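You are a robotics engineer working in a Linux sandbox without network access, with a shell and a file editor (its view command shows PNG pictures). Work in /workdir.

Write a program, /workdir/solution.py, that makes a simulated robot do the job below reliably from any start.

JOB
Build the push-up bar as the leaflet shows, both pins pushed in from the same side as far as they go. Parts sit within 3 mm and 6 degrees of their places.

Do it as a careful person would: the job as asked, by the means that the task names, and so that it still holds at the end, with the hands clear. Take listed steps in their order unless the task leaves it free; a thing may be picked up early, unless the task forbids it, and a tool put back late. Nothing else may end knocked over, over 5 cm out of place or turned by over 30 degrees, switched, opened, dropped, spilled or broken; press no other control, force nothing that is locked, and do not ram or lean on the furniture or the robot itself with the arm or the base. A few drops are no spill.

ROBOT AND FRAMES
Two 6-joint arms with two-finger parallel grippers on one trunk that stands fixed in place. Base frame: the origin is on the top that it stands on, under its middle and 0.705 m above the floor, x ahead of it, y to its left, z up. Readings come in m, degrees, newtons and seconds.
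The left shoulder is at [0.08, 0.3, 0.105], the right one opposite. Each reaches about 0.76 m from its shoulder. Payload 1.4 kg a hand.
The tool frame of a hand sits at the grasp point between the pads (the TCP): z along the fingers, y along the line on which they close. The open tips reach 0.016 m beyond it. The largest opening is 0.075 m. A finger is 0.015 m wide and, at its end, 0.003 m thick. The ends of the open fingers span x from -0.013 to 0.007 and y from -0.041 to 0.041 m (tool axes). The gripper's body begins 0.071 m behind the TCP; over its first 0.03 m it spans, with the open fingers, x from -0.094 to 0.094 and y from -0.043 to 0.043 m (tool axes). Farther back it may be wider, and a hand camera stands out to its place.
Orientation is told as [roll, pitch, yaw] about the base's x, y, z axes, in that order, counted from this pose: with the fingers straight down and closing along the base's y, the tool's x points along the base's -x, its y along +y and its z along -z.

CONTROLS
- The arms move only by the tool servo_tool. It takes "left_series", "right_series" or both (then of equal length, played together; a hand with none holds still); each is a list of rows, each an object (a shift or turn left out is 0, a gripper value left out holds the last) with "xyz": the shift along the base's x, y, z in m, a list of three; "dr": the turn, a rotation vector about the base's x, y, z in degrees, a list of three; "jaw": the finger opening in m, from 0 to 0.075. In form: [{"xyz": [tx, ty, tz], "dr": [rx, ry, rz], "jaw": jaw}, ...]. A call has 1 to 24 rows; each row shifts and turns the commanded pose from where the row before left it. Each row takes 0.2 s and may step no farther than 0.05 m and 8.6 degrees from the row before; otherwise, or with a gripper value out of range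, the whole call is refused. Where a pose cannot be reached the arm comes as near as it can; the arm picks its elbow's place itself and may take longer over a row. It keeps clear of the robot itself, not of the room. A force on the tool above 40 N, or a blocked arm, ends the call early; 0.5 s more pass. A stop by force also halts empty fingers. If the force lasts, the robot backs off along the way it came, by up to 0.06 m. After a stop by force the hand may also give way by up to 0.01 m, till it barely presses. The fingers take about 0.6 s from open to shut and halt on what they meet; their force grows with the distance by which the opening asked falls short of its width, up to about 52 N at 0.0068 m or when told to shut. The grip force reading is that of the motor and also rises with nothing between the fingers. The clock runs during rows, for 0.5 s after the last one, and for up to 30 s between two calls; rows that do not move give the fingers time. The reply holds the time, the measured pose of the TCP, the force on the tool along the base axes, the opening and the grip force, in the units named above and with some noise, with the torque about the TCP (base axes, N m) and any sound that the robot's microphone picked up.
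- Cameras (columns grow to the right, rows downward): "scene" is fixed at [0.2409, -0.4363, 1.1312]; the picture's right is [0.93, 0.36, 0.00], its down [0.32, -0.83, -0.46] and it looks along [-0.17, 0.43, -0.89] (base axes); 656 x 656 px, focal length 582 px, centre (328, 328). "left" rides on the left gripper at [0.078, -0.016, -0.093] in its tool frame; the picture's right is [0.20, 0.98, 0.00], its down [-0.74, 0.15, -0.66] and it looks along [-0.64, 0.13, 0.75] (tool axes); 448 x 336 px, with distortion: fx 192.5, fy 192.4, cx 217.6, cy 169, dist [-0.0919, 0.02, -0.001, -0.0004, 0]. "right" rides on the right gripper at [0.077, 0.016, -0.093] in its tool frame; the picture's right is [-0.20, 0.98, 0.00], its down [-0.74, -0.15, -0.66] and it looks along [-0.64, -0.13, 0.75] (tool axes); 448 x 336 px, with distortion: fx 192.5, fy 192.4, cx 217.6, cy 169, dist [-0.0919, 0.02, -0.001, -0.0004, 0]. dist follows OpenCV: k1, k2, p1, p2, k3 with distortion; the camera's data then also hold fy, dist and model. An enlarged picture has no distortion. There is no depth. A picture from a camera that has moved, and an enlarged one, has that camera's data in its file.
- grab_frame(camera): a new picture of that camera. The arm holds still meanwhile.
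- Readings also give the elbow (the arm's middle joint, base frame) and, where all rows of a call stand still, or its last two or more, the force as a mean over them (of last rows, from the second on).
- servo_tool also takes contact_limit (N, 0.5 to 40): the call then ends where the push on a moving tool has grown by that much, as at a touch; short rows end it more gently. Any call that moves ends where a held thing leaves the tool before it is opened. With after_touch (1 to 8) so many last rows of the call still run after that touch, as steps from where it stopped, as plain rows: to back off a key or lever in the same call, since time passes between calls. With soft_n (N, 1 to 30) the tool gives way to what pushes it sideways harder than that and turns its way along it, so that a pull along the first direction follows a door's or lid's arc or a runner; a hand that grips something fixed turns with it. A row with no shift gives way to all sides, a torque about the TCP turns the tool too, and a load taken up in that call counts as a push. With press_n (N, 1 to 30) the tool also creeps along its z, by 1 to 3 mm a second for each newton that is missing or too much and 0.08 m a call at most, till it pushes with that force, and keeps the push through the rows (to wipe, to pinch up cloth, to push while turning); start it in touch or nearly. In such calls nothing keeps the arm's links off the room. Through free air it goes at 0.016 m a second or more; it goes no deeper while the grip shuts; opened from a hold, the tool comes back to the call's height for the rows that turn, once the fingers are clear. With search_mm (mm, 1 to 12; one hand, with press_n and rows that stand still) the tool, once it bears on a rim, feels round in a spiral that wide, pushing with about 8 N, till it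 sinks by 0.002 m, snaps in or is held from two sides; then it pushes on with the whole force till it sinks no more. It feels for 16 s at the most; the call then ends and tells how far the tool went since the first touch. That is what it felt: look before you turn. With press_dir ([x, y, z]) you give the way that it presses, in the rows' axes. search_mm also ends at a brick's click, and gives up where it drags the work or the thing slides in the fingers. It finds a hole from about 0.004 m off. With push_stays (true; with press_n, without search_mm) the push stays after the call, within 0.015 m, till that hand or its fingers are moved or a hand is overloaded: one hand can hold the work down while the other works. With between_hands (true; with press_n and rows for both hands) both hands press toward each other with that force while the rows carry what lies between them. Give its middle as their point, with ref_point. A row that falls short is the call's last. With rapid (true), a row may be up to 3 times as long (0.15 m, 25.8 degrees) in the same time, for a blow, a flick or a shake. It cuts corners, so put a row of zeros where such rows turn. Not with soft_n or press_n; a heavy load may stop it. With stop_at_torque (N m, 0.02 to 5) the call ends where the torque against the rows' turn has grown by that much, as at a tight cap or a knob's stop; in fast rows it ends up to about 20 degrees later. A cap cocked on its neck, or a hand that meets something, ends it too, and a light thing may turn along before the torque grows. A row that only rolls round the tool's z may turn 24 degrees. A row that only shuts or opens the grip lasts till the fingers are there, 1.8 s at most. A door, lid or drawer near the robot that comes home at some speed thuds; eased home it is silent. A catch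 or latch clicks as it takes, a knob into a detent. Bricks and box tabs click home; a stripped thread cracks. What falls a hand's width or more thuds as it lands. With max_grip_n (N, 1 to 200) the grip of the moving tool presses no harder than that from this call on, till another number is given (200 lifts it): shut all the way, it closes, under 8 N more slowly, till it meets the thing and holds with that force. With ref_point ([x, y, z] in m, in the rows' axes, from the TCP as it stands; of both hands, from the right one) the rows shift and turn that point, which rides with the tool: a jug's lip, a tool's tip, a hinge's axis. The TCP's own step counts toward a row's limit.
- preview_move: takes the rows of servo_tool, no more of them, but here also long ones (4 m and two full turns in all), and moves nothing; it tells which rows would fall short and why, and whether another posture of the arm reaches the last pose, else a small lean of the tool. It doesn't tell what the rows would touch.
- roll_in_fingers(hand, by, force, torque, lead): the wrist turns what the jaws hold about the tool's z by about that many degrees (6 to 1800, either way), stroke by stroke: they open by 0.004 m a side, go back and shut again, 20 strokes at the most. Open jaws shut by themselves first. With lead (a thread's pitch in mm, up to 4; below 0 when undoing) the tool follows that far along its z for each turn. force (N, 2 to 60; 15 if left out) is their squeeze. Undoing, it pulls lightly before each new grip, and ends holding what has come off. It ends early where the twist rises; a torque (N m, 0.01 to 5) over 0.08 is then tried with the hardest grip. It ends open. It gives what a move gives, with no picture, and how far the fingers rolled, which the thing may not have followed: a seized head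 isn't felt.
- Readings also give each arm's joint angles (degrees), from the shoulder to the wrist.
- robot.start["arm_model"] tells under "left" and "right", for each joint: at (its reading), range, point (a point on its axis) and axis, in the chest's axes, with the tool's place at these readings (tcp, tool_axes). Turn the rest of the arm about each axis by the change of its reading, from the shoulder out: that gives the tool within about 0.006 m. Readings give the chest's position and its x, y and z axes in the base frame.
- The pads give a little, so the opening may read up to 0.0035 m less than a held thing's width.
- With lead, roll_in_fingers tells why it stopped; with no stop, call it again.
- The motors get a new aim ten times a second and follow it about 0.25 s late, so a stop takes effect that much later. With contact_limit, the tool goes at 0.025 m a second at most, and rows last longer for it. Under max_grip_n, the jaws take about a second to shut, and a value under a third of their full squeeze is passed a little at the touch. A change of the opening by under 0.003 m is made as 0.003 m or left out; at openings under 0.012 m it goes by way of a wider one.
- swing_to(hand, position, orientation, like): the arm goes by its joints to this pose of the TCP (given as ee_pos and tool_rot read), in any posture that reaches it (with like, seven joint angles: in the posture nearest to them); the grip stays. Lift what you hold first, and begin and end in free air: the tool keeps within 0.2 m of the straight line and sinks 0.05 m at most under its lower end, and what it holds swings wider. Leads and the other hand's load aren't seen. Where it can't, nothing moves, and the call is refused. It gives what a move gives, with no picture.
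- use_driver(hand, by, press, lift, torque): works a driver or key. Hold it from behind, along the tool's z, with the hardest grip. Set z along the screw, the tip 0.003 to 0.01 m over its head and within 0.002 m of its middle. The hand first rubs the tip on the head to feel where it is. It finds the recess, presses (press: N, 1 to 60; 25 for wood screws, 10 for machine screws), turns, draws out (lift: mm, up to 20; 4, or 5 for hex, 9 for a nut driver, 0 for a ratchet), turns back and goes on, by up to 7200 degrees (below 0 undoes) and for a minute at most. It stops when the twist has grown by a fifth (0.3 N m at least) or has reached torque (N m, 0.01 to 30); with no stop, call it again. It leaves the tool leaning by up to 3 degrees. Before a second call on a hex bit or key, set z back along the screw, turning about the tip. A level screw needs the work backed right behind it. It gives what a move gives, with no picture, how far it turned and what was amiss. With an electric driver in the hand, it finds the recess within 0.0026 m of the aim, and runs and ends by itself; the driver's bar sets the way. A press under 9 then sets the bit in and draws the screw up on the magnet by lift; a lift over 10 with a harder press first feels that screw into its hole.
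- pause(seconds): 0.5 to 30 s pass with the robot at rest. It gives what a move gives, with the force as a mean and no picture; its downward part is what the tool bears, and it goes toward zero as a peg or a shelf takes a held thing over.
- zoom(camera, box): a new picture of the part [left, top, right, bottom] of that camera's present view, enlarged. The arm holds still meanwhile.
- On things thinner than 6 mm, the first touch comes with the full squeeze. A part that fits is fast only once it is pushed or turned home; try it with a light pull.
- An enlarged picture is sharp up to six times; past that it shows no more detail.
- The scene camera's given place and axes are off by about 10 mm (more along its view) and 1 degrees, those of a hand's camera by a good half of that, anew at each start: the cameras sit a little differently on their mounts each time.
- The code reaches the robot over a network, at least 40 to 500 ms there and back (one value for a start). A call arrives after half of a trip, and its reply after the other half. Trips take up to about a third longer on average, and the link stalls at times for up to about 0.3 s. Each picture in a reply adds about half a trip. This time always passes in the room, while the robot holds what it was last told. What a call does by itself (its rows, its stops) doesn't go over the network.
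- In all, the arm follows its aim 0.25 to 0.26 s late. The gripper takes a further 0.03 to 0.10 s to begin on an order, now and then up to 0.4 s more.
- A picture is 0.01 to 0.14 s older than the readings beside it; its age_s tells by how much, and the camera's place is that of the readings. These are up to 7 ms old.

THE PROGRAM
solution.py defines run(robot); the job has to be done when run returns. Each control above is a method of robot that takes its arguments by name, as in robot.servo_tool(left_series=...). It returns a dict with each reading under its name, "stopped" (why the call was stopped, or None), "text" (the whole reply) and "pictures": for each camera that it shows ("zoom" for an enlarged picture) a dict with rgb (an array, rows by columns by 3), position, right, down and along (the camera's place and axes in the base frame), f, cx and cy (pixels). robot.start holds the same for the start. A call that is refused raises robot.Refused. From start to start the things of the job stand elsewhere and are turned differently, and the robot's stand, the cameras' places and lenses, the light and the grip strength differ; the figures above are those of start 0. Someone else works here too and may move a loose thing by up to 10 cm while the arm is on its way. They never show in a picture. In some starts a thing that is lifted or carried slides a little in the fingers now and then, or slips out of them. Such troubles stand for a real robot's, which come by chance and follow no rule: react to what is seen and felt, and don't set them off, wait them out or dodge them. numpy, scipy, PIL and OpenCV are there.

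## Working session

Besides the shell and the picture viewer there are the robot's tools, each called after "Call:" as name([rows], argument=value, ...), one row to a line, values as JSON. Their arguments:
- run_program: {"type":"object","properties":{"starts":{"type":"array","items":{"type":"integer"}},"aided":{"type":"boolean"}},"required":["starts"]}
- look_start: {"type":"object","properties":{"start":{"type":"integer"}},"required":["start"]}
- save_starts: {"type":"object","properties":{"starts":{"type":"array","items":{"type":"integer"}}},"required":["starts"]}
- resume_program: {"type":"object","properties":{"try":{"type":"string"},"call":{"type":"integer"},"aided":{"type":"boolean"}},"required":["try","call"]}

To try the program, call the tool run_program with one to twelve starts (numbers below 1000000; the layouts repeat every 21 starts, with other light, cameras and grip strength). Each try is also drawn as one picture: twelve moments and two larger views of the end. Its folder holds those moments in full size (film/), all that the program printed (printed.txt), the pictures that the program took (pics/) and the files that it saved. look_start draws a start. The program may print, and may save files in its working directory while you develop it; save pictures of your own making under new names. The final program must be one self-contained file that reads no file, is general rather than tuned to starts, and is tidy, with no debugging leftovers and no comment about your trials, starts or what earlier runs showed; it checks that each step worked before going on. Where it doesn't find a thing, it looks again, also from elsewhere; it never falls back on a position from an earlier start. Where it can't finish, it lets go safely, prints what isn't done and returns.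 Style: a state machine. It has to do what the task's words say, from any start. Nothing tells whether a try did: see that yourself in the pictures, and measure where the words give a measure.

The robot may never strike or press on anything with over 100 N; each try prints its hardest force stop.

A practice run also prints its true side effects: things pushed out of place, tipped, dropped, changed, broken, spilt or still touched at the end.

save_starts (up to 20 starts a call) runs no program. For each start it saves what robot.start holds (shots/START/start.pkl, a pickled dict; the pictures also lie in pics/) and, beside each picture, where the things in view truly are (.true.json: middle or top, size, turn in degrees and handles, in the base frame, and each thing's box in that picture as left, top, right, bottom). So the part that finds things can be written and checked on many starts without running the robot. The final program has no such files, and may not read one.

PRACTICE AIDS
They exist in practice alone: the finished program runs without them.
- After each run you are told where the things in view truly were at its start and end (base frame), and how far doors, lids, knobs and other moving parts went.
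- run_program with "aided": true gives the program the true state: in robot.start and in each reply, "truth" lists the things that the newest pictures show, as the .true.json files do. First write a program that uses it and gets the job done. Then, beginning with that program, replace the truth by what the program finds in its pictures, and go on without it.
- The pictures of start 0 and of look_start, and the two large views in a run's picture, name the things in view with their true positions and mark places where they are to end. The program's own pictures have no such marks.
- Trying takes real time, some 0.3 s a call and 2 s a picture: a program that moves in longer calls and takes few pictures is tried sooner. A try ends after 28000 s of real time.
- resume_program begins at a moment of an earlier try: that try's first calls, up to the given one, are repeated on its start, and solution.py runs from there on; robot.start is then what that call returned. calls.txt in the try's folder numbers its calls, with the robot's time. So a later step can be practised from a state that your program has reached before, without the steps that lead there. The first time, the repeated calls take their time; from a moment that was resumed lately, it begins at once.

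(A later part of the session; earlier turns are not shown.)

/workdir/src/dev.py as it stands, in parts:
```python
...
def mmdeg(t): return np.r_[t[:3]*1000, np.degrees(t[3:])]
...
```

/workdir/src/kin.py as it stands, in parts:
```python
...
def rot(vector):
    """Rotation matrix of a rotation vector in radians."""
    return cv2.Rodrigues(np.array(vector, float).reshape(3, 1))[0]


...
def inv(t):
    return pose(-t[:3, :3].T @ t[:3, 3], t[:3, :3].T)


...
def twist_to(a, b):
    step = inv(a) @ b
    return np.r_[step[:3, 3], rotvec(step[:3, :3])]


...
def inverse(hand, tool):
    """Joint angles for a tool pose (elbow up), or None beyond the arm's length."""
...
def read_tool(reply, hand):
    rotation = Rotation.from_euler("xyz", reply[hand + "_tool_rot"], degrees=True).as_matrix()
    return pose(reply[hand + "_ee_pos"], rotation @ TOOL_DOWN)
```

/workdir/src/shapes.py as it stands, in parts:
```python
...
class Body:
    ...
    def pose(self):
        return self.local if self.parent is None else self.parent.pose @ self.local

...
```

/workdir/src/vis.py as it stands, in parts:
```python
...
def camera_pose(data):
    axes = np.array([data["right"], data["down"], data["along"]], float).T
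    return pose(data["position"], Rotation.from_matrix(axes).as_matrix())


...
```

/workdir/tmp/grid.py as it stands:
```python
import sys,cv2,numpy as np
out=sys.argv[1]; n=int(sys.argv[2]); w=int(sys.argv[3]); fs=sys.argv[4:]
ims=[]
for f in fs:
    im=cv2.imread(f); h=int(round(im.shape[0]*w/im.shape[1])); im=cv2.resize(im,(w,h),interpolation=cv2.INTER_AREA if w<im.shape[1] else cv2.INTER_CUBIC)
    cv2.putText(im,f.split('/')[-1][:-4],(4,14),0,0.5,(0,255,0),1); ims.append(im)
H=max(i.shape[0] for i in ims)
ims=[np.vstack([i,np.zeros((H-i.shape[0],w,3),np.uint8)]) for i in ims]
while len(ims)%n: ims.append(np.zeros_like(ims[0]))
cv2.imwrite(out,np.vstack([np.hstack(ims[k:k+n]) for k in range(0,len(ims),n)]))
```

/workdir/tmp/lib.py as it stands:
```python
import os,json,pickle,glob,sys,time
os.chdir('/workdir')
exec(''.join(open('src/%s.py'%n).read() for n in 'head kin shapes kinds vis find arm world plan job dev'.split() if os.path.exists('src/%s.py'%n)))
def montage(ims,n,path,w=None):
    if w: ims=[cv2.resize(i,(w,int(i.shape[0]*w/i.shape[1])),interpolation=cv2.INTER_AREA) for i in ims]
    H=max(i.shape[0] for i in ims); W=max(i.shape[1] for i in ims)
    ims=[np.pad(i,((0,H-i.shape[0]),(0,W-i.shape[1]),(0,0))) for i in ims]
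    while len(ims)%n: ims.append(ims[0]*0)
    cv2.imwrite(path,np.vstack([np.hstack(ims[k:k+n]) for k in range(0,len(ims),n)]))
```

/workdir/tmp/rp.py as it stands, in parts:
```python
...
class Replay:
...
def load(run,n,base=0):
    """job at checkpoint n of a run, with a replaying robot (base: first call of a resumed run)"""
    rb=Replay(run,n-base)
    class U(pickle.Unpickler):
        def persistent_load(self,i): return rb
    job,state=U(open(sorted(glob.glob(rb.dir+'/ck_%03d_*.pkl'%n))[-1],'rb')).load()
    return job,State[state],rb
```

View /workdir/runs/012_start1/film.png

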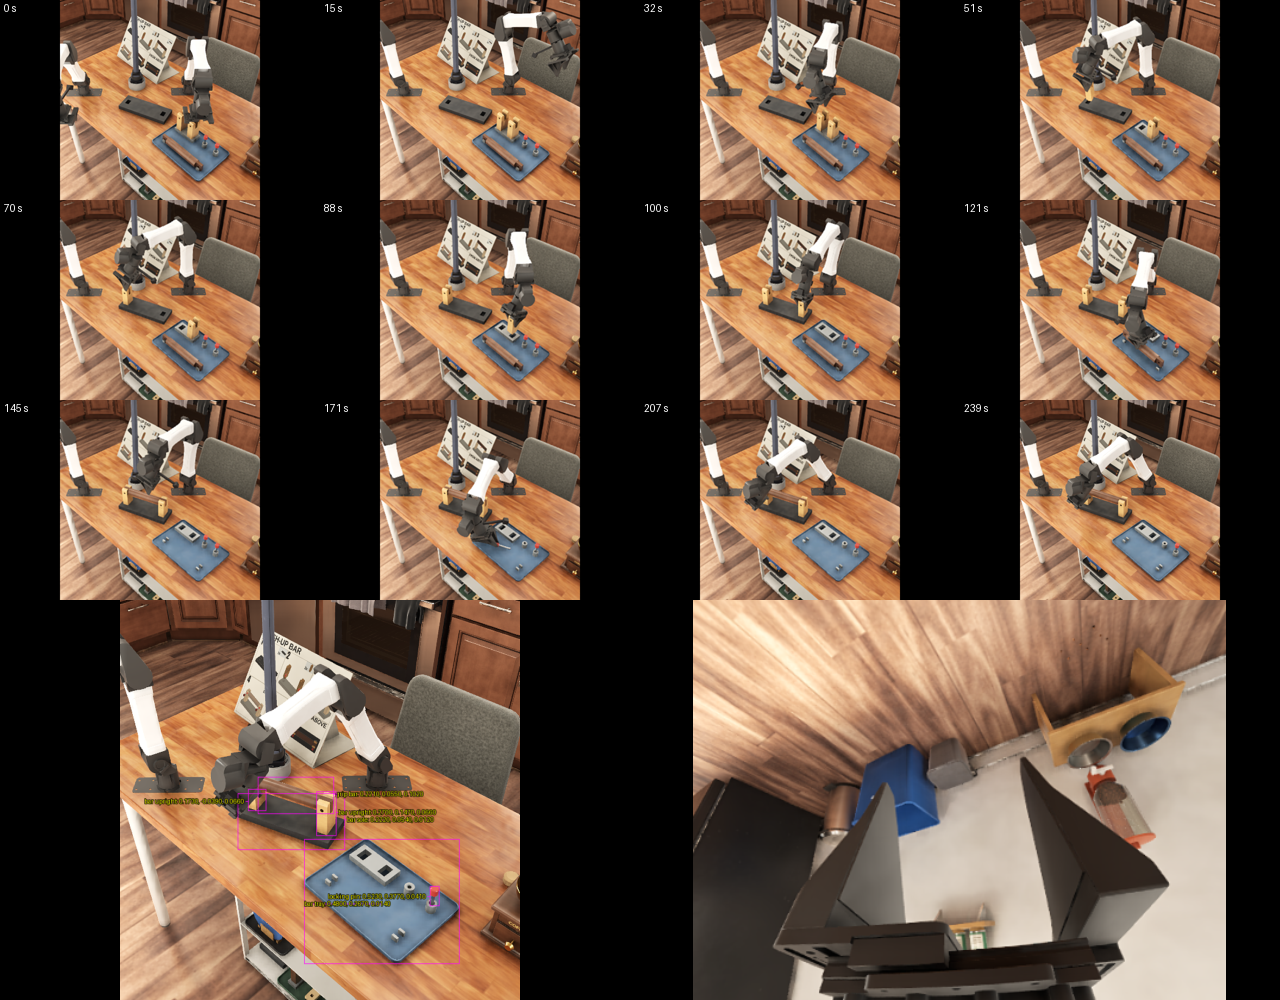

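```bash
cd /workdir && python tmp/grid.py tmp/g.jpg 3 640 runs/012_start1/look_{141,143,145,147,157,173}.jpg && python tmp/grid.py tmp/h.jpg 2 950 runs/012_start1/look_{107,110,119,128,131,134}.jpg
```

```text
(no output)
```

View /workdir/tmp/g.jpg

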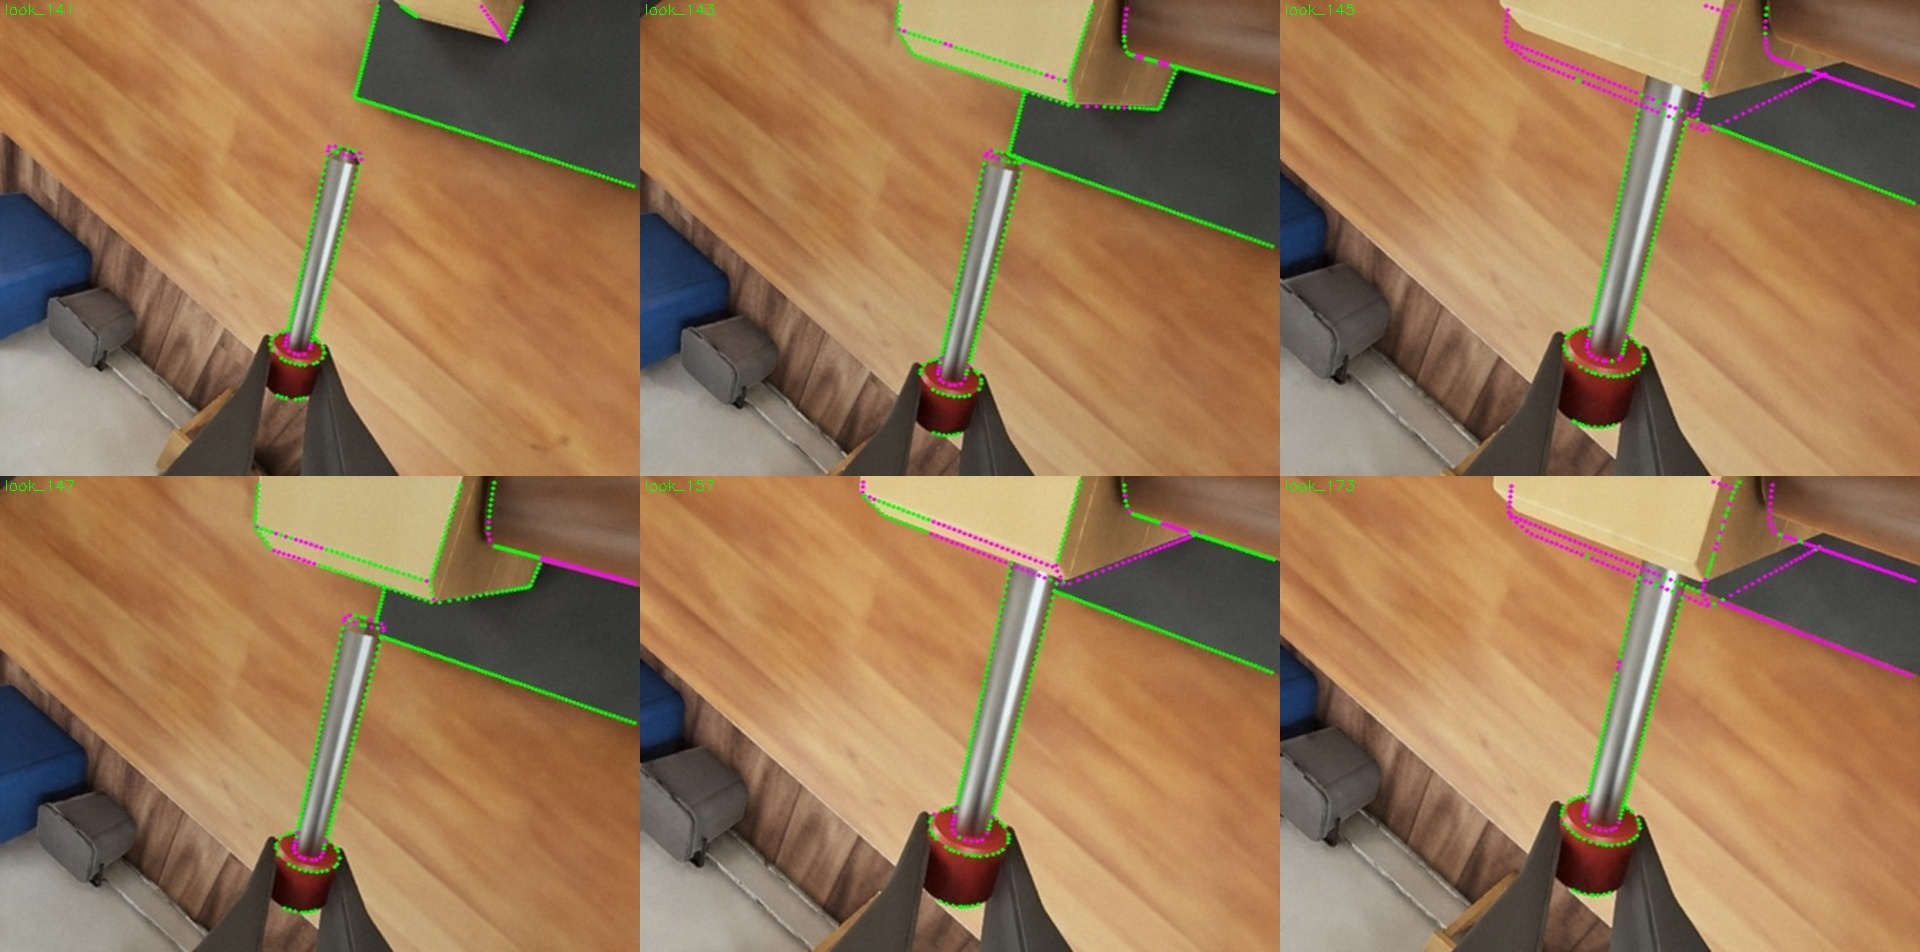

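View /workdir/tmp/h.jpg

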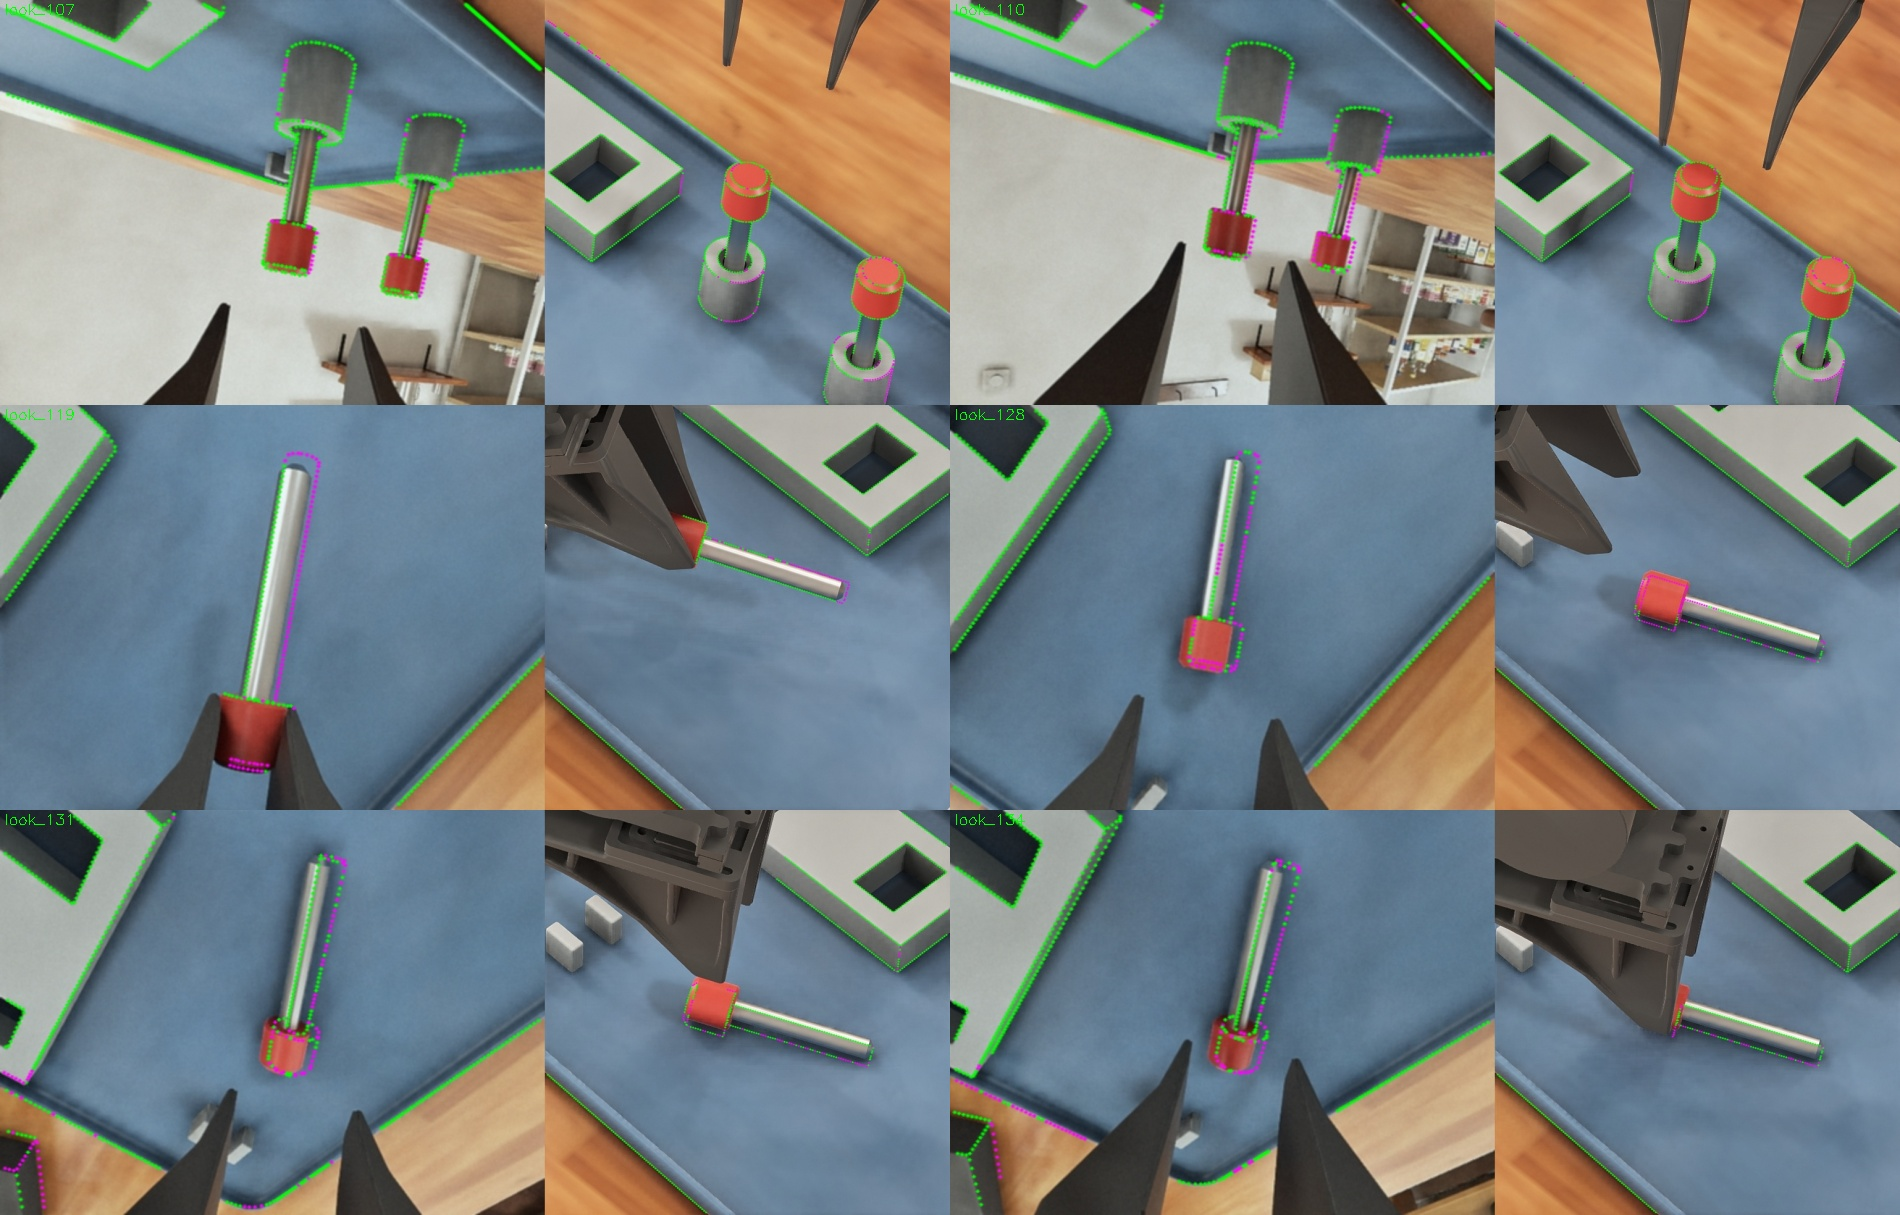

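```bash
cd /workdir && python - <<'EOF'
import pickle,numpy as np
L=pickle.load(open('runs/012_start1/log.pkl','rb'))
print(L[143][2]['truth'])
for i in list(range(135,174)):
    r=L[i][2]
    if 'truth' in r:
        print(i,L[i][0],[(o['name'][4:8],o.get('middle') or o.get('top'),o.get('turn')) for o in r['truth'] if o['name'] in('locking pin','bar upright','bar sole','grip bar')])
print(L[144][2]['text'])
EOF
```

```text
[{'name': 'bar sole', 'centre': [0.222, 0.054, 0.012], 'size': [0.27, 0.1, 0.024], 'yaw': 63.0, 'tilt': 0, 'foot_top_z': [0.0, 0.024]}, {'name': 'grip bar', 'centre': [0.222, 0.055, 0.102], 'size': [0.24, 0.036, 0.036], 'yaw': -117.0, 'tilt': 0, 'foot_top_z': [0.084, 0.12]}, {'name': 'bar upright', 'centre': [0.174, -0.039, 0.066], 'size': [0.03, 0.05, 0.116], 'yaw': -118.0, 'tilt': 0, 'foot_top_z': [0.008, 0.124]}, {'name': 'locking pin', 'centre': [0.239, -0.073, 0.102], 'size': [0.018, 0.018, 0.074], 'yaw': 61.0, 'tilt': 90, 'foot_top_z': [0.091, 0.113]}, {'name': 'bar upright', 'centre': [0.27, 0.147, 0.066], 'size': [0.03, 0.05, 0.116], 'yaw': 63.0, 'tilt': 0, 'foot_top_z': [0.008, 0.124]}, {'name': 'locking pin', 'centre': [0.523, 0.377, 0.041], 'size': [0.018, 0.018, 0.074], 'yaw': 41.0, 'tilt': 180, 'foot_top_z': [0.004, 0.078]}, {'name': 'bar tray', 'centre': [0.48, 0.267, 0.014], 'size': [0.3, 0.22, 0.028], 'yaw': 41.0, 'tilt': 0, 'foot_top_z': [0.0, 0.028]}]
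135 servo_tool [('sole', None, None), (' bar', None, None), ('upri', None, None), ('ing ', None, None), ('upri', None, None), ('ing ', None, None)]
136 servo_tool [('sole', None, None), (' bar', None, None), ('upri', None, None), ('ing ', None, None), ('upri', None, None), ('ing ', None, None)]
137 servo_tool [('sole', None, None), (' bar', None, None), ('upri', None, None), ('ing ', None, None), ('upri', None, None), ('ing ', None, None)]
138 servo_tool [('sole', None, None), (' bar', None, None), ('upri', None, None), ('ing ', None, None), ('upri', None, None), ('ing ', None, None)]
139 servo_tool [('sole', None, None), (' bar', None, None), ('upri', None, None), ('ing ', None, None), ('upri', None, None), ('ing ', None, None)]
140 servo_tool [('sole', None, None), (' bar', None, None), ('upri', None, None), ('ing ', None, None), ('upri', None, None), ('ing ', None, None)]
141 zoom [('sole', None, None), (' bar', None, None), ('upri', None, None), ('ing ', None, None), ('upri', None, None), ('ing ', None, None)]
142 servo_tool [('sole', None, None), (' bar', None, None), ('upri', None, None), ('ing ', None, None), ('upri', None, None), ('ing ', None, None)]
143 zoom [('sole', None, None), (' bar', None, None), ('upri', None, None), ('ing ', None, None), ('upri', None, None), ('ing ', None, None)]
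144 servo_tool [('sole', None, None), (' bar', None, None), ('upri', None, None), ('ing ', None, None), ('upri', None, None), ('ing ', None, None)]
145 zoom [('sole', None, None), (' bar', None, None), ('upri', None, None), ('ing ', None, None), ('upri', None, None), ('ing ', None, None)]
146 servo_tool [('sole', None, None), (' bar', None, None), ('upri', None, None), ('ing ', None, None), ('upri', None, None), ('ing ', None, None)]
147 zoom [('sole', None, None), (' bar', None, None), ('upri', None, None), ('ing ', None, None), ('upri', None, None), ('ing ', None, None)]
148 servo_tool [('sole', None, None), (' bar', None, None), ('upri', None, None), ('ing ', None, None), ('upri', None, None), ('ing ', None, None)]
149 zoom [('sole', None, None), (' bar', None, None), ('upri', None, None), ('ing ', None, None), ('upri', None, None), ('ing ', None, None)]
150 servo_tool [('sole', None, None), (' bar', None, None), ('upri', None, None), ('ing ', None, None), ('upri', None, None), ('ing ', None, None)]
151 zoom [('sole', None, None), (' bar', None, None), ('upri', None, None), ('ing ', None, None), ('upri', None, None), ('ing ', None, None)]
152 servo_tool [('sole', None, None), (' bar', None, None), ('upri', None, None), ('ing ', None, None), ('upri', None, None), ('ing ', None, None)]
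153 zoom [('sole', None, None), (' bar', None, None), ('upri', None, None), ('ing ', None, None), ('upri', None, None), ('ing ', None, None)]
154 servo_tool [('sole', None, None), (' bar', None, None), ('upri', None, None), ('ing ', None, None), ('upri', None, None), ('ing ', None, None)]
155 zoom [('sole', None, None), (' bar', None, None), ('upri', None, None), ('ing ', None, None), ('upri', None, None), ('ing ', None, None)]
156 servo_tool [('sole', None, None), (' bar', None, None), ('upri', None, None), ('ing ', None, None), ('upri', None, None), ('ing ', None, None)]
157 zoom [('sole', None, None), (' bar', None, None), ('upri', None, None), ('ing ', None, None), ('upri', None, None), ('ing ', None, None)]
158 servo_tool [('sole', None, None), (' bar', None, None), ('upri', None, None), ('ing ', None, None), ('upri', None, None), ('ing ', None, None)]
159 zoom [('sole', None, None), (' bar', None, None), ('upri', None, None), ('ing ', None, None), ('upri', None, None), ('ing ', None, None)]
160 servo_tool [('sole', None, None), (' bar', None, None), ('upri', None, None), ('ing ', None, None), ('upri', None, None), ('ing ', None, None)]
161 zoom [('sole', None, None), (' bar', None, None), ('upri', None, None), ('ing ', None, None), ('upri', None, None), ('ing ', None, None)]
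162 servo_tool [('sole', None, None), (' bar', None, None), ('upri', None, None), ('ing ', None, None), ('upri', None, None), ('ing ', None, None)]
163 zoom [('sole', None, None), (' bar', None, None), ('upri', None, None), ('ing ', None, None), ('upri', None, None), ('ing ', None, None)]
164 servo_tool [('sole', None, None), (' bar', None, None), ('upri', None, None), ('ing ', None, None), ('upri', None, None), ('ing ', None, None)]
165 zoom [('sole', None, None), (' bar', None, None), ('upri', None, None), ('ing ', None, None), ('upri', None, None), ('ing ', None, None)]
166 servo_tool [('sole', None, None), (' bar', None, None), ('upri', None, None), ('ing ', None, None), ('upri', None, None), ('ing ', None, None)]
167 zoom [('sole', None, None), (' bar', None, None), ('upri', None, None), ('ing ', None, None), ('upri', None, None), ('ing ', None, None)]
168 servo_tool [('sole', None, None), (' bar', None, None), ('upri', None, None), ('ing ', None, None), ('upri', None, None), ('ing ', None, None)]
169 zoom [('sole', None, None), (' bar', None, None), ('upri', None, None), ('ing ', None, None), ('upri', None, None), ('ing ', None, None)]
170 servo_tool [('sole', None, None), (' bar', None, None), ('upri', None, None), ('ing ', None, None), ('upri', None, None), ('ing ', None, None)]
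171 zoom [('sole', None, None), (' bar', None, None), ('upri', None, None), ('ing ', None, None), ('upri', None, None), ('ing ', None, None)]
172 servo_tool [('sole', None, None), (' bar', None, None), ('upri', None, None), ('ing ', None, None), ('upri', None, None), ('ing ', None, None)]
173 zoom [('sole', None, None), (' bar', None, None), ('upri', None, None), ('ing ', None, None), ('upri', None, None), ('ing ', None, None)]
clock: 204.4
left_ee_pos: [0.2542, -0.0725, 0.1115]
left_tool_rot: [-30.5, -0.3, -26.9]
left_wrist_force: [8.0, -5.5, 2.0]
left_mean force: [7.65, -6.0, 1.8]
left_ft_torque: [0.11, 0.01, -0.03]
left_grip_width: 0.0165
left_gripper_force: 58.2
left_joint angles: [49.5, 29.0, 0.0, 76.8, 61.2, 62.1, 25.7]
left_elbow: [0.156, 0.188, 0.3359]
right_ee_pos: [0.208, -0.5678, 0.1932]
right_tool_rot: [-0.8, -21.5, -59.5]
right_wrist_force: [0.2, -0.6, 0.8]
right_mean force: [0.56, -0.09, 0.04]
right_ft_torque: [0.03, -0.04, 0.0]
right_grip_width: 0.0751
right_gripper_force: 0.1
right_joint angles: [-60.7, -1.2, 0.0, 90.3, 69.4, 90.4, -1.1]
right_elbow: [0.0671, -0.3129, 0.3689]
left joints allow a turn about the tool's z of: [150.0, -90.0]
chest position: [-0.0001, -0.0, 0.105]
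chest axes: [[1.0, 0.0, 0.0], [0.0, 1.0, 0.0], [0.0, 0.0, 1.0]]
```

```bash
cd /workdir && python - <<'EOF'
import pickle,numpy as np
L=pickle.load(open('runs/012_start1/log.pkl','rb'))
for i in [103,139,141,143,144,145,147,149,153,157,161,165,169,173]:
    r=L[i][2]
    print(i,L[i][0][:4],' | '.join('%s %s y%d t%d %s'%(o['name'][4:8],(np.array(o['centre'])*1000).astype(int),o['yaw'],o['tilt'],(np.array(o['foot_top_z'])*1000).astype(int)) for o in r['truth'][:4]))
EOF
```

```text
103 zoom sole [222  54  12] y63 t0 [ 0 24] |  bar [222  55 102] y-117 t0 [ 84 120] | upri [174 -39  66] y-118 t0 [  8 124] | ing  [474 334  41] y41 t180 [ 4 78]
139 serv sole [222  54  12] y63 t0 [ 0 24] |  bar [222  55 102] y-117 t0 [ 84 120] | upri [174 -39  66] y-118 t0 [  8 124] | ing  [483 232  43] y-24 t95 [27 59]
141 zoom sole [222  54  12] y63 t0 [ 0 24] |  bar [222  55 102] y-117 t0 [ 84 120] | upri [174 -39  66] y-118 t0 [  8 124] | ing  [256 -81  98] y63 t90 [ 87 108]
143 zoom sole [222  54  12] y63 t0 [ 0 24] |  bar [222  55 102] y-117 t0 [ 84 120] | upri [174 -39  66] y-118 t0 [  8 124] | ing  [239 -73 102] y61 t90 [ 91 113]
144 serv sole [222  54  12] y63 t0 [ 0 24] |  bar [220  55 103] y-118 t0 [ 84 121] | upri [172 -38  67] y-118 t2 [  8 126] | ing  [227 -65 102] y53 t92 [ 90 114]
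145 zoom sole [222  54  12] y63 t0 [ 0 24] |  bar [220  55 103] y-118 t0 [ 84 121] | upri [172 -38  67] y-118 t2 [  8 126] | ing  [227 -65 102] y53 t92 [ 90 114]
147 zoom sole [222  54  12] y63 t0 [ 0 24] |  bar [222  55 102] y-117 t0 [ 84 120] | upri [174 -39  66] y-117 t0 [  8 124] | ing  [235 -74 102] y58 t91 [ 91 112]
149 zoom sole [222  54  12] y63 t0 [ 0 24] |  bar [222  55 102] y-118 t0 [ 84 120] | upri [173 -39  66] y-117 t0 [  8 124] | ing  [230 -64  99] y53 t92 [ 87 111]
153 zoom sole [222  54  12] y63 t0 [ 0 24] |  bar [221  55 102] y-118 t1 [ 84 120] | upri [173 -39  66] y-117 t1 [  8 125] | ing  [230 -64  98] y53 t92 [ 86 110]
157 zoom sole [222  54  12] y63 t0 [ 0 24] |  bar [222  55 102] y-118 t0 [ 84 120] | upri [173 -39  66] y-117 t0 [  8 124] | ing  [230 -65 101] y55 t92 [ 89 112]
161 zoom sole [222  54  12] y63 t0 [ 0 24] |  bar [221  55 102] y-118 t1 [ 84 121] | upri [173 -39  66] y-117 t1 [  8 125] | ing  [228 -67  98] y52 t92 [ 86 110]
165 zoom sole [222  54  12] y63 t0 [ 0 24] |  bar [221  55 102] y-118 t0 [ 84 120] | upri [173 -39  66] y-117 t0 [  8 124] | ing  [228 -67  99] y52 t92 [ 87 111]
169 zoom sole [222  54  12] y63 t0 [ 0 24] |  bar [222  55 102] y-118 t0 [ 84 120] | upri [173 -39  66] y-117 t0 [  8 124] | ing  [229 -67  98] y54 t92 [ 86 109]
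173 zoom sole [222  54  12] y63 t0 [ 0 24] |  bar [221  55 102] y-118 t0 [ 84 121] | upri [173 -39  66] y-117 t1 [  8 125] | ing  [228 -66  99] y52 t92 [ 87 111]
```

```bash
cd /workdir && cat > tmp/d2.py <<'EOF'
exec(open('/workdir/tmp/rp.py').read())
rb=Replay(12)
def crop(i,box,k):
    im=cv2.imread(rb.files[i,'zoom']); x,y,w,h=box; return cv2.resize(im[y:y+h,x:x+w],None,fx=k,fy=k,interpolation=cv2.INTER_CUBIC)
montage([crop(128,(160,240,380,200),4),crop(102,(0,0,448,336),3)],1,'tmp/g.jpg')
EOF
python tmp/d2.py
```

```text
(no output)
```

View /workdir/tmp/g.jpg

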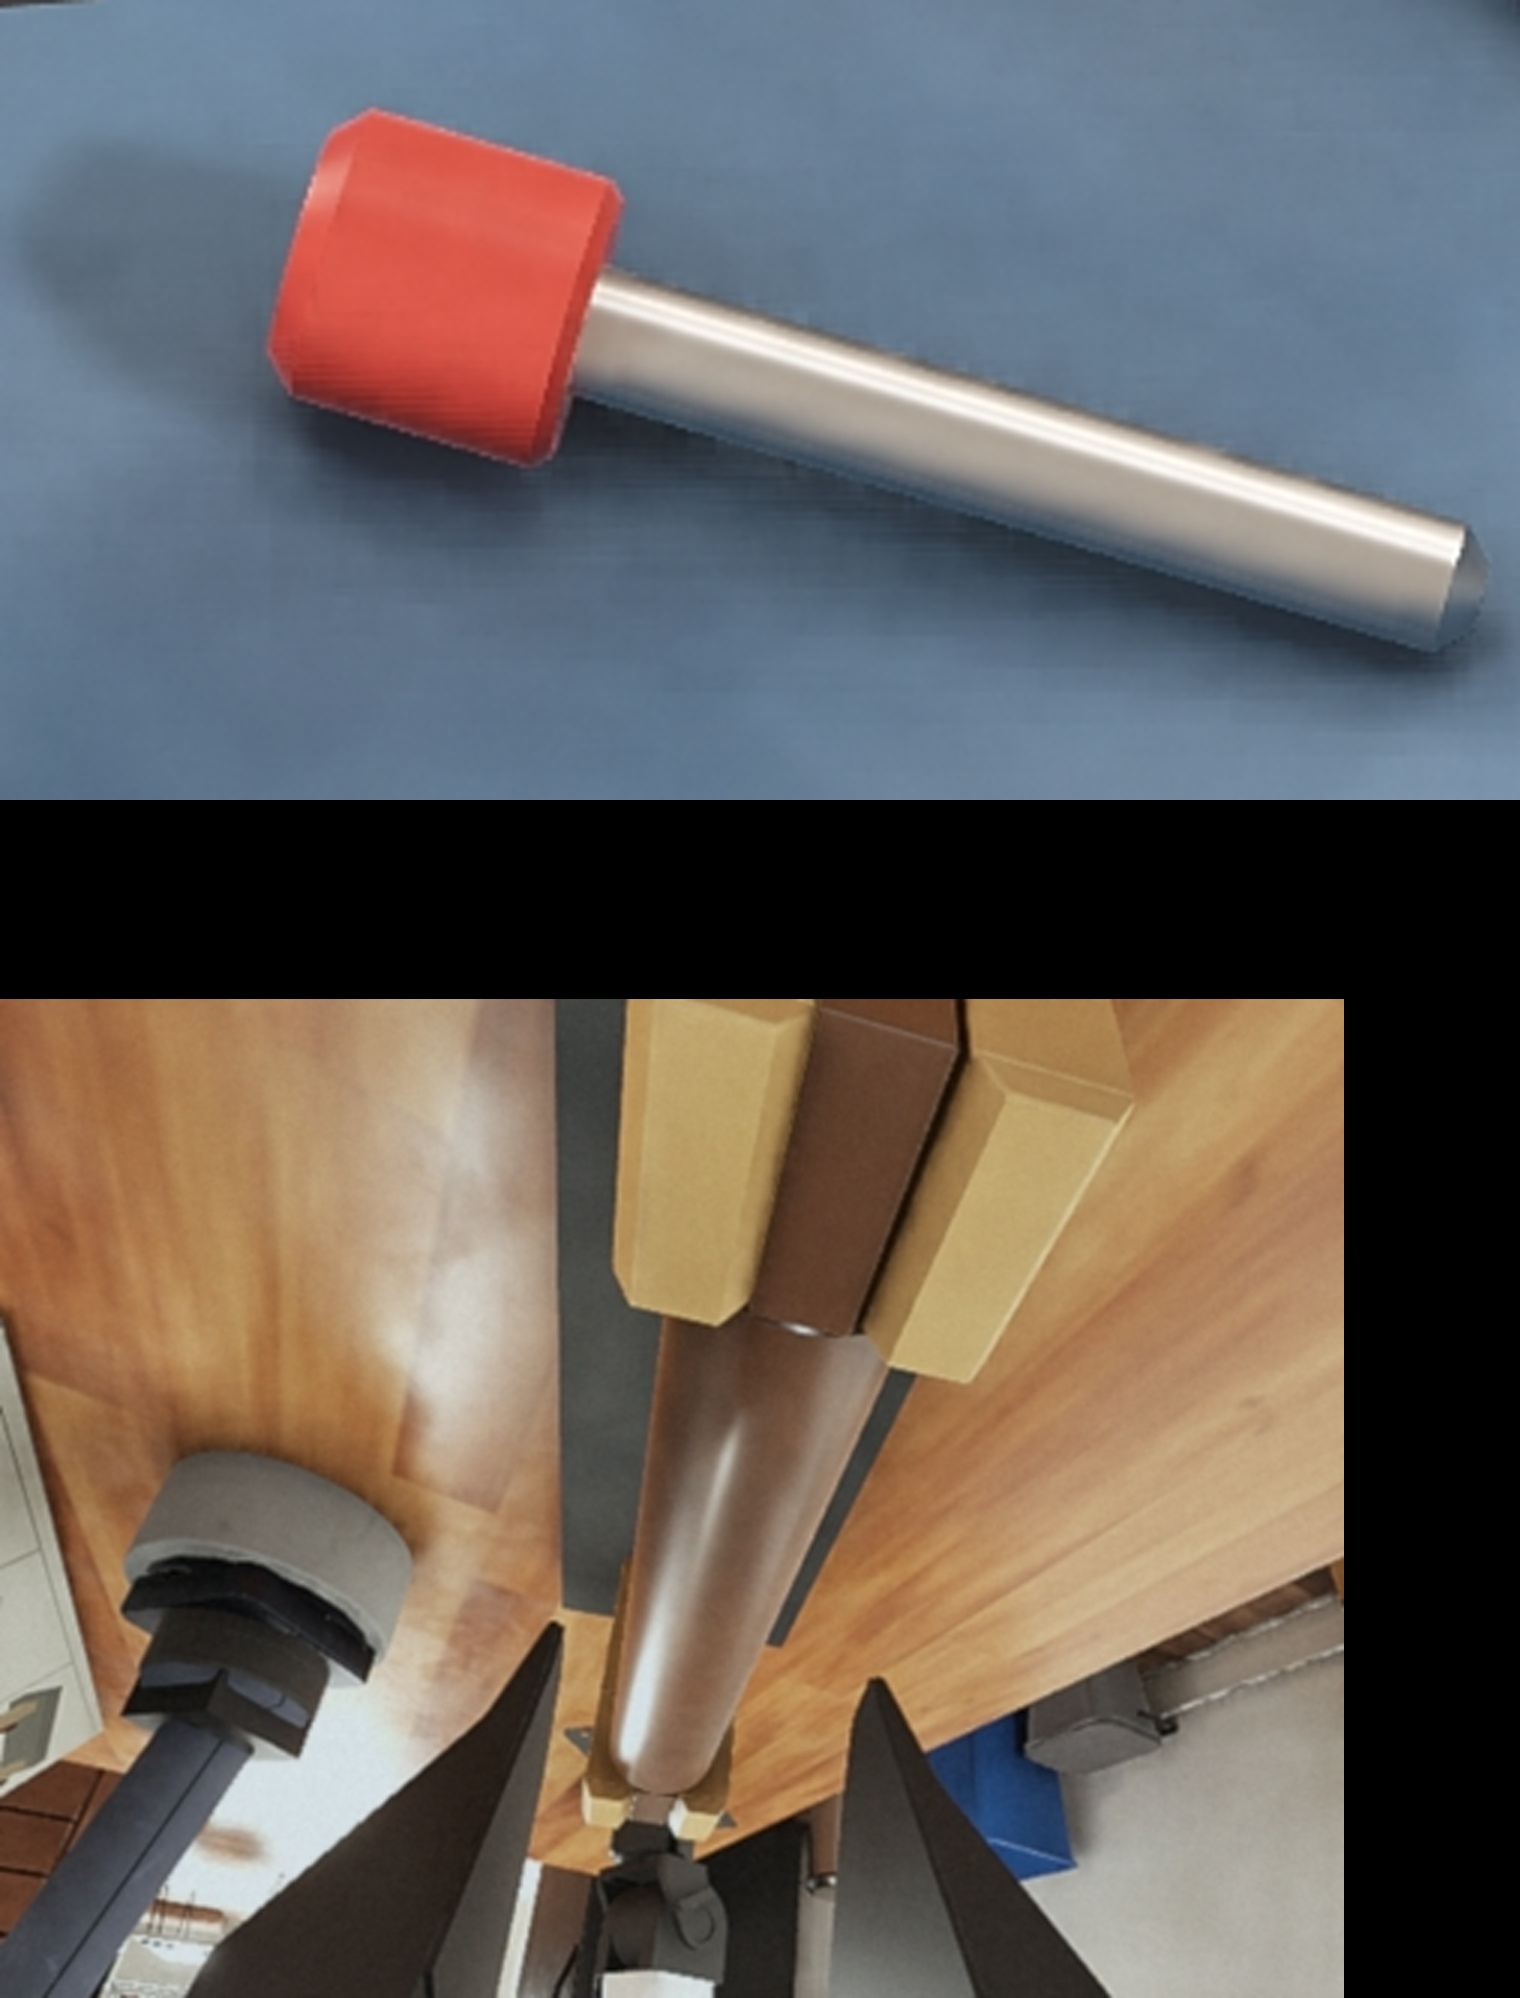

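```bash
cd /workdir && cat > tmp/an.py <<'EOF'
exec(open('/workdir/tmp/lib.py').read())
run=int(sys.argv[1]); a,b=int(sys.argv[2]),int(sys.argv[3]); base=int(sys.argv[4]) if len(sys.argv)>4 else 0
d=glob.glob('runs/%03d_*'%run)[0]; L=pickle.load(open(d+'/log.pkl','rb'))
cmd=read_tool(L[0][2],'left'); q0=inverse('left',cmd)
if base:
    exec(open('/workdir/tmp/rp.py').read()); cmd=load(run,base,base)[0].arm.command
for i,(n,kw,r) in enumerate(L):
    if n=='servo_tool' and 'left_series' in kw and 'refused' not in r:
        for row in kw['left_series']: cmd=pose(cmd[:3,3]+row['xyz'],rot(np.radians(row['dr']))@cmd[:3,:3])
        rd=read_tool(r,'left'); q=inverse('left',rd); qc=inverse('left',cmd)
        if a<=i+base<=b: print(i+base,len(kw['left_series']),'dq',q-q0,'lag',qc-q,'F',r.get('left_mean force'),r['left_grip_width'])
        q0=q
    elif n=='zoom' and kw['camera']=='left' and a<=i+base<=b:
        m=inv(read_tool(L[0][2],'left'))@camera_pose(L[0][2]['pictures']['left']) if not base else None
        if m is not None: print('      pic-vs-reply',mmdeg(twist_to(rd,camera_pose(r['pictures']['zoom'])@inv(m))))
EOF
python tmp/an.py 12 139 173
```

```text
139 8 dq [ 0.   -0.46 -6.83  8.49  0.02  0.01] lag [ 0.27 -2.24 -0.94  0.92  0.85  0.42] F [-0.39, 0.46, -4.16] 0.0165
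140 24 dq [ 31.31   0.54  -7.09  -7.62 -23.   115.59] lag [ 0.09  1.42 -1.37 -0.81 -1.88  0.51] F [-5.92, 6.82, -2.36] 0.0165
      pic-vs-reply [-0.19 -0.31  0.05  0.2   0.05 -0.07]
142 6 dq [ 0.74 -4.98  7.25 -2.99 -0.48  0.4 ] lag [ 0.3  -2.03  1.4  -1.64 -1.71  0.47] F [7.64, -6.3, 2.29] 0.0165
      pic-vs-reply [ 0.09  0.23 -0.29  0.13 -0.01 -0.03]
144 6 dq [ 0.5  -5.61  8.76 -5.23 -0.02  0.82] lag [ 0.56 -1.83  1.32 -0.86 -1.15  0.41] F [7.65, -6.0, 1.8] 0.0165
      pic-vs-reply [-0.02  0.08 -0.25  0.11 -0.05 -0.01]
146 6 dq [-0.49  4.76 -6.92  3.78 -0.56 -1.01] lag [-0.5   1.76 -1.88  1.74 -1.68 -0.81] F [-7.66, 6.19, -3.42] 0.0165
      pic-vs-reply [-0.    0.   -0.25  0.1   0.01 -0.02]
148 6 dq [ 0.28 -4.23  6.54 -3.71  1.24  0.71] lag [ 0.48 -1.84  1.27 -0.7   0.5   0.74] F [7.88, -5.67, 1.67] 0.0165
      pic-vs-reply [-0.07  0.09  0.05  0.06 -0.08 -0.07]
150 6 dq [-0.78  4.97 -7.68  4.37 -1.23 -1.18] lag [-0.44  1.48 -1.39  1.42 -1.73 -0.49] F [-7.56, 6.31, -3.58] 0.0165
      pic-vs-reply [-0.09  0.02 -0.16  0.05 -0.01 -0.06]
152 7 dq [ 0.82 -5.    7.87 -4.46  1.2   1.23] lag [ 0.62 -1.9   0.98 -0.62  0.65  0.92] F [7.97, -6.04, 2.11] 0.0165
      pic-vs-reply [ 0.02  0.22 -0.51  0.09 -0.   -0.02]
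154 6 dq [-0.91  4.84 -7.58  4.57 -1.29 -1.33] lag [-0.33  1.5  -1.43  1.13 -1.66 -0.36] F [-7.45, 6.0, -3.25] 0.0165
      pic-vs-reply [-0.19 -0.21 -0.29  0.06 -0.04  0.02]
156 7 dq [ 0.93 -4.16  6.05 -3.23  1.19  1.14] lag [ 0.8  -2.22  1.79 -1.54  0.75  1.22] F [7.62, -5.92, 2.13] 0.0165
      pic-vs-reply [ 0.25  0.05 -0.42  0.1  -0.01 -0.04]
158 6 dq [-0.51  4.1  -5.76  2.4  -1.18 -0.65] lag [-0.3   1.24 -1.21  1.26 -1.45 -0.54] F [-8.31, 6.08, -3.61] 0.0165
      pic-vs-reply [ 0.14 -0.04 -0.44  0.12 -0.   -0.07]
160 7 dq [ 0.96 -4.83  7.38 -4.25  1.49  1.66] lag [ 0.7  -1.68  0.72 -0.5   0.66  0.7 ] F [7.61, -6.02, 1.76] 0.0165
      pic-vs-reply [ 0.11 -0.12 -0.31  0.03 -0.07 -0.02]
162 6 dq [-0.99  4.55 -7.07  4.21 -1.15 -1.78] lag [-0.54  1.31 -1.22  1.12 -1.71 -0.41] F [-7.83, 5.94, -3.52] 0.0165
      pic-vs-reply [-0.15 -0.05 -0.42  0.11  0.02 -0.05]
164 7 dq [ 1.01 -4.39  6.48 -3.63  1.31  1.65] lag [ 0.57 -2.01  1.45 -1.07  0.51  0.87] F [7.52, -6.0, 2.25] 0.0165
      pic-vs-reply [ 0.01  0.17 -0.14  0.13 -0.03  0.01]
166 6 dq [-1.2   4.47 -6.45  3.31 -1.56 -1.23] lag [-0.43  1.22 -1.17  1.33 -1.54 -0.65] F [-8.03, 6.02, -3.32] 0.0165
      pic-vs-reply [ 0.43  0.04 -0.35  0.11 -0.03 -0.03]
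168 7 dq [ 1.01 -4.1   6.48 -3.42  1.21  1.21] lag [ 0.65 -2.08  1.14 -0.65  0.73  0.77] F [7.59, -5.61, 1.95] 0.0165
      pic-vs-reply [-0.05  0.07 -0.45  0.1   0.01  0.02]
170 6 dq [-0.86  4.03 -6.36  3.81 -0.95 -1.45] lag [-0.49  1.11 -0.99  0.99 -1.68 -0.63] F [-7.39, 5.78, -3.64] 0.0165
      pic-vs-reply [ 0.03 -0.15 -0.3   0.13 -0.05  0.  ]
172 7 dq [ 0.91 -5.02  7.4  -4.51  1.35  1.76] lag [ 0.64 -1.54  0.51 -0.31  0.51  0.59] F [8.06, -5.77, 2.21] 0.0165
      pic-vs-reply [-0.18  0.15 -0.59  0.03  0.01 -0.02]
```

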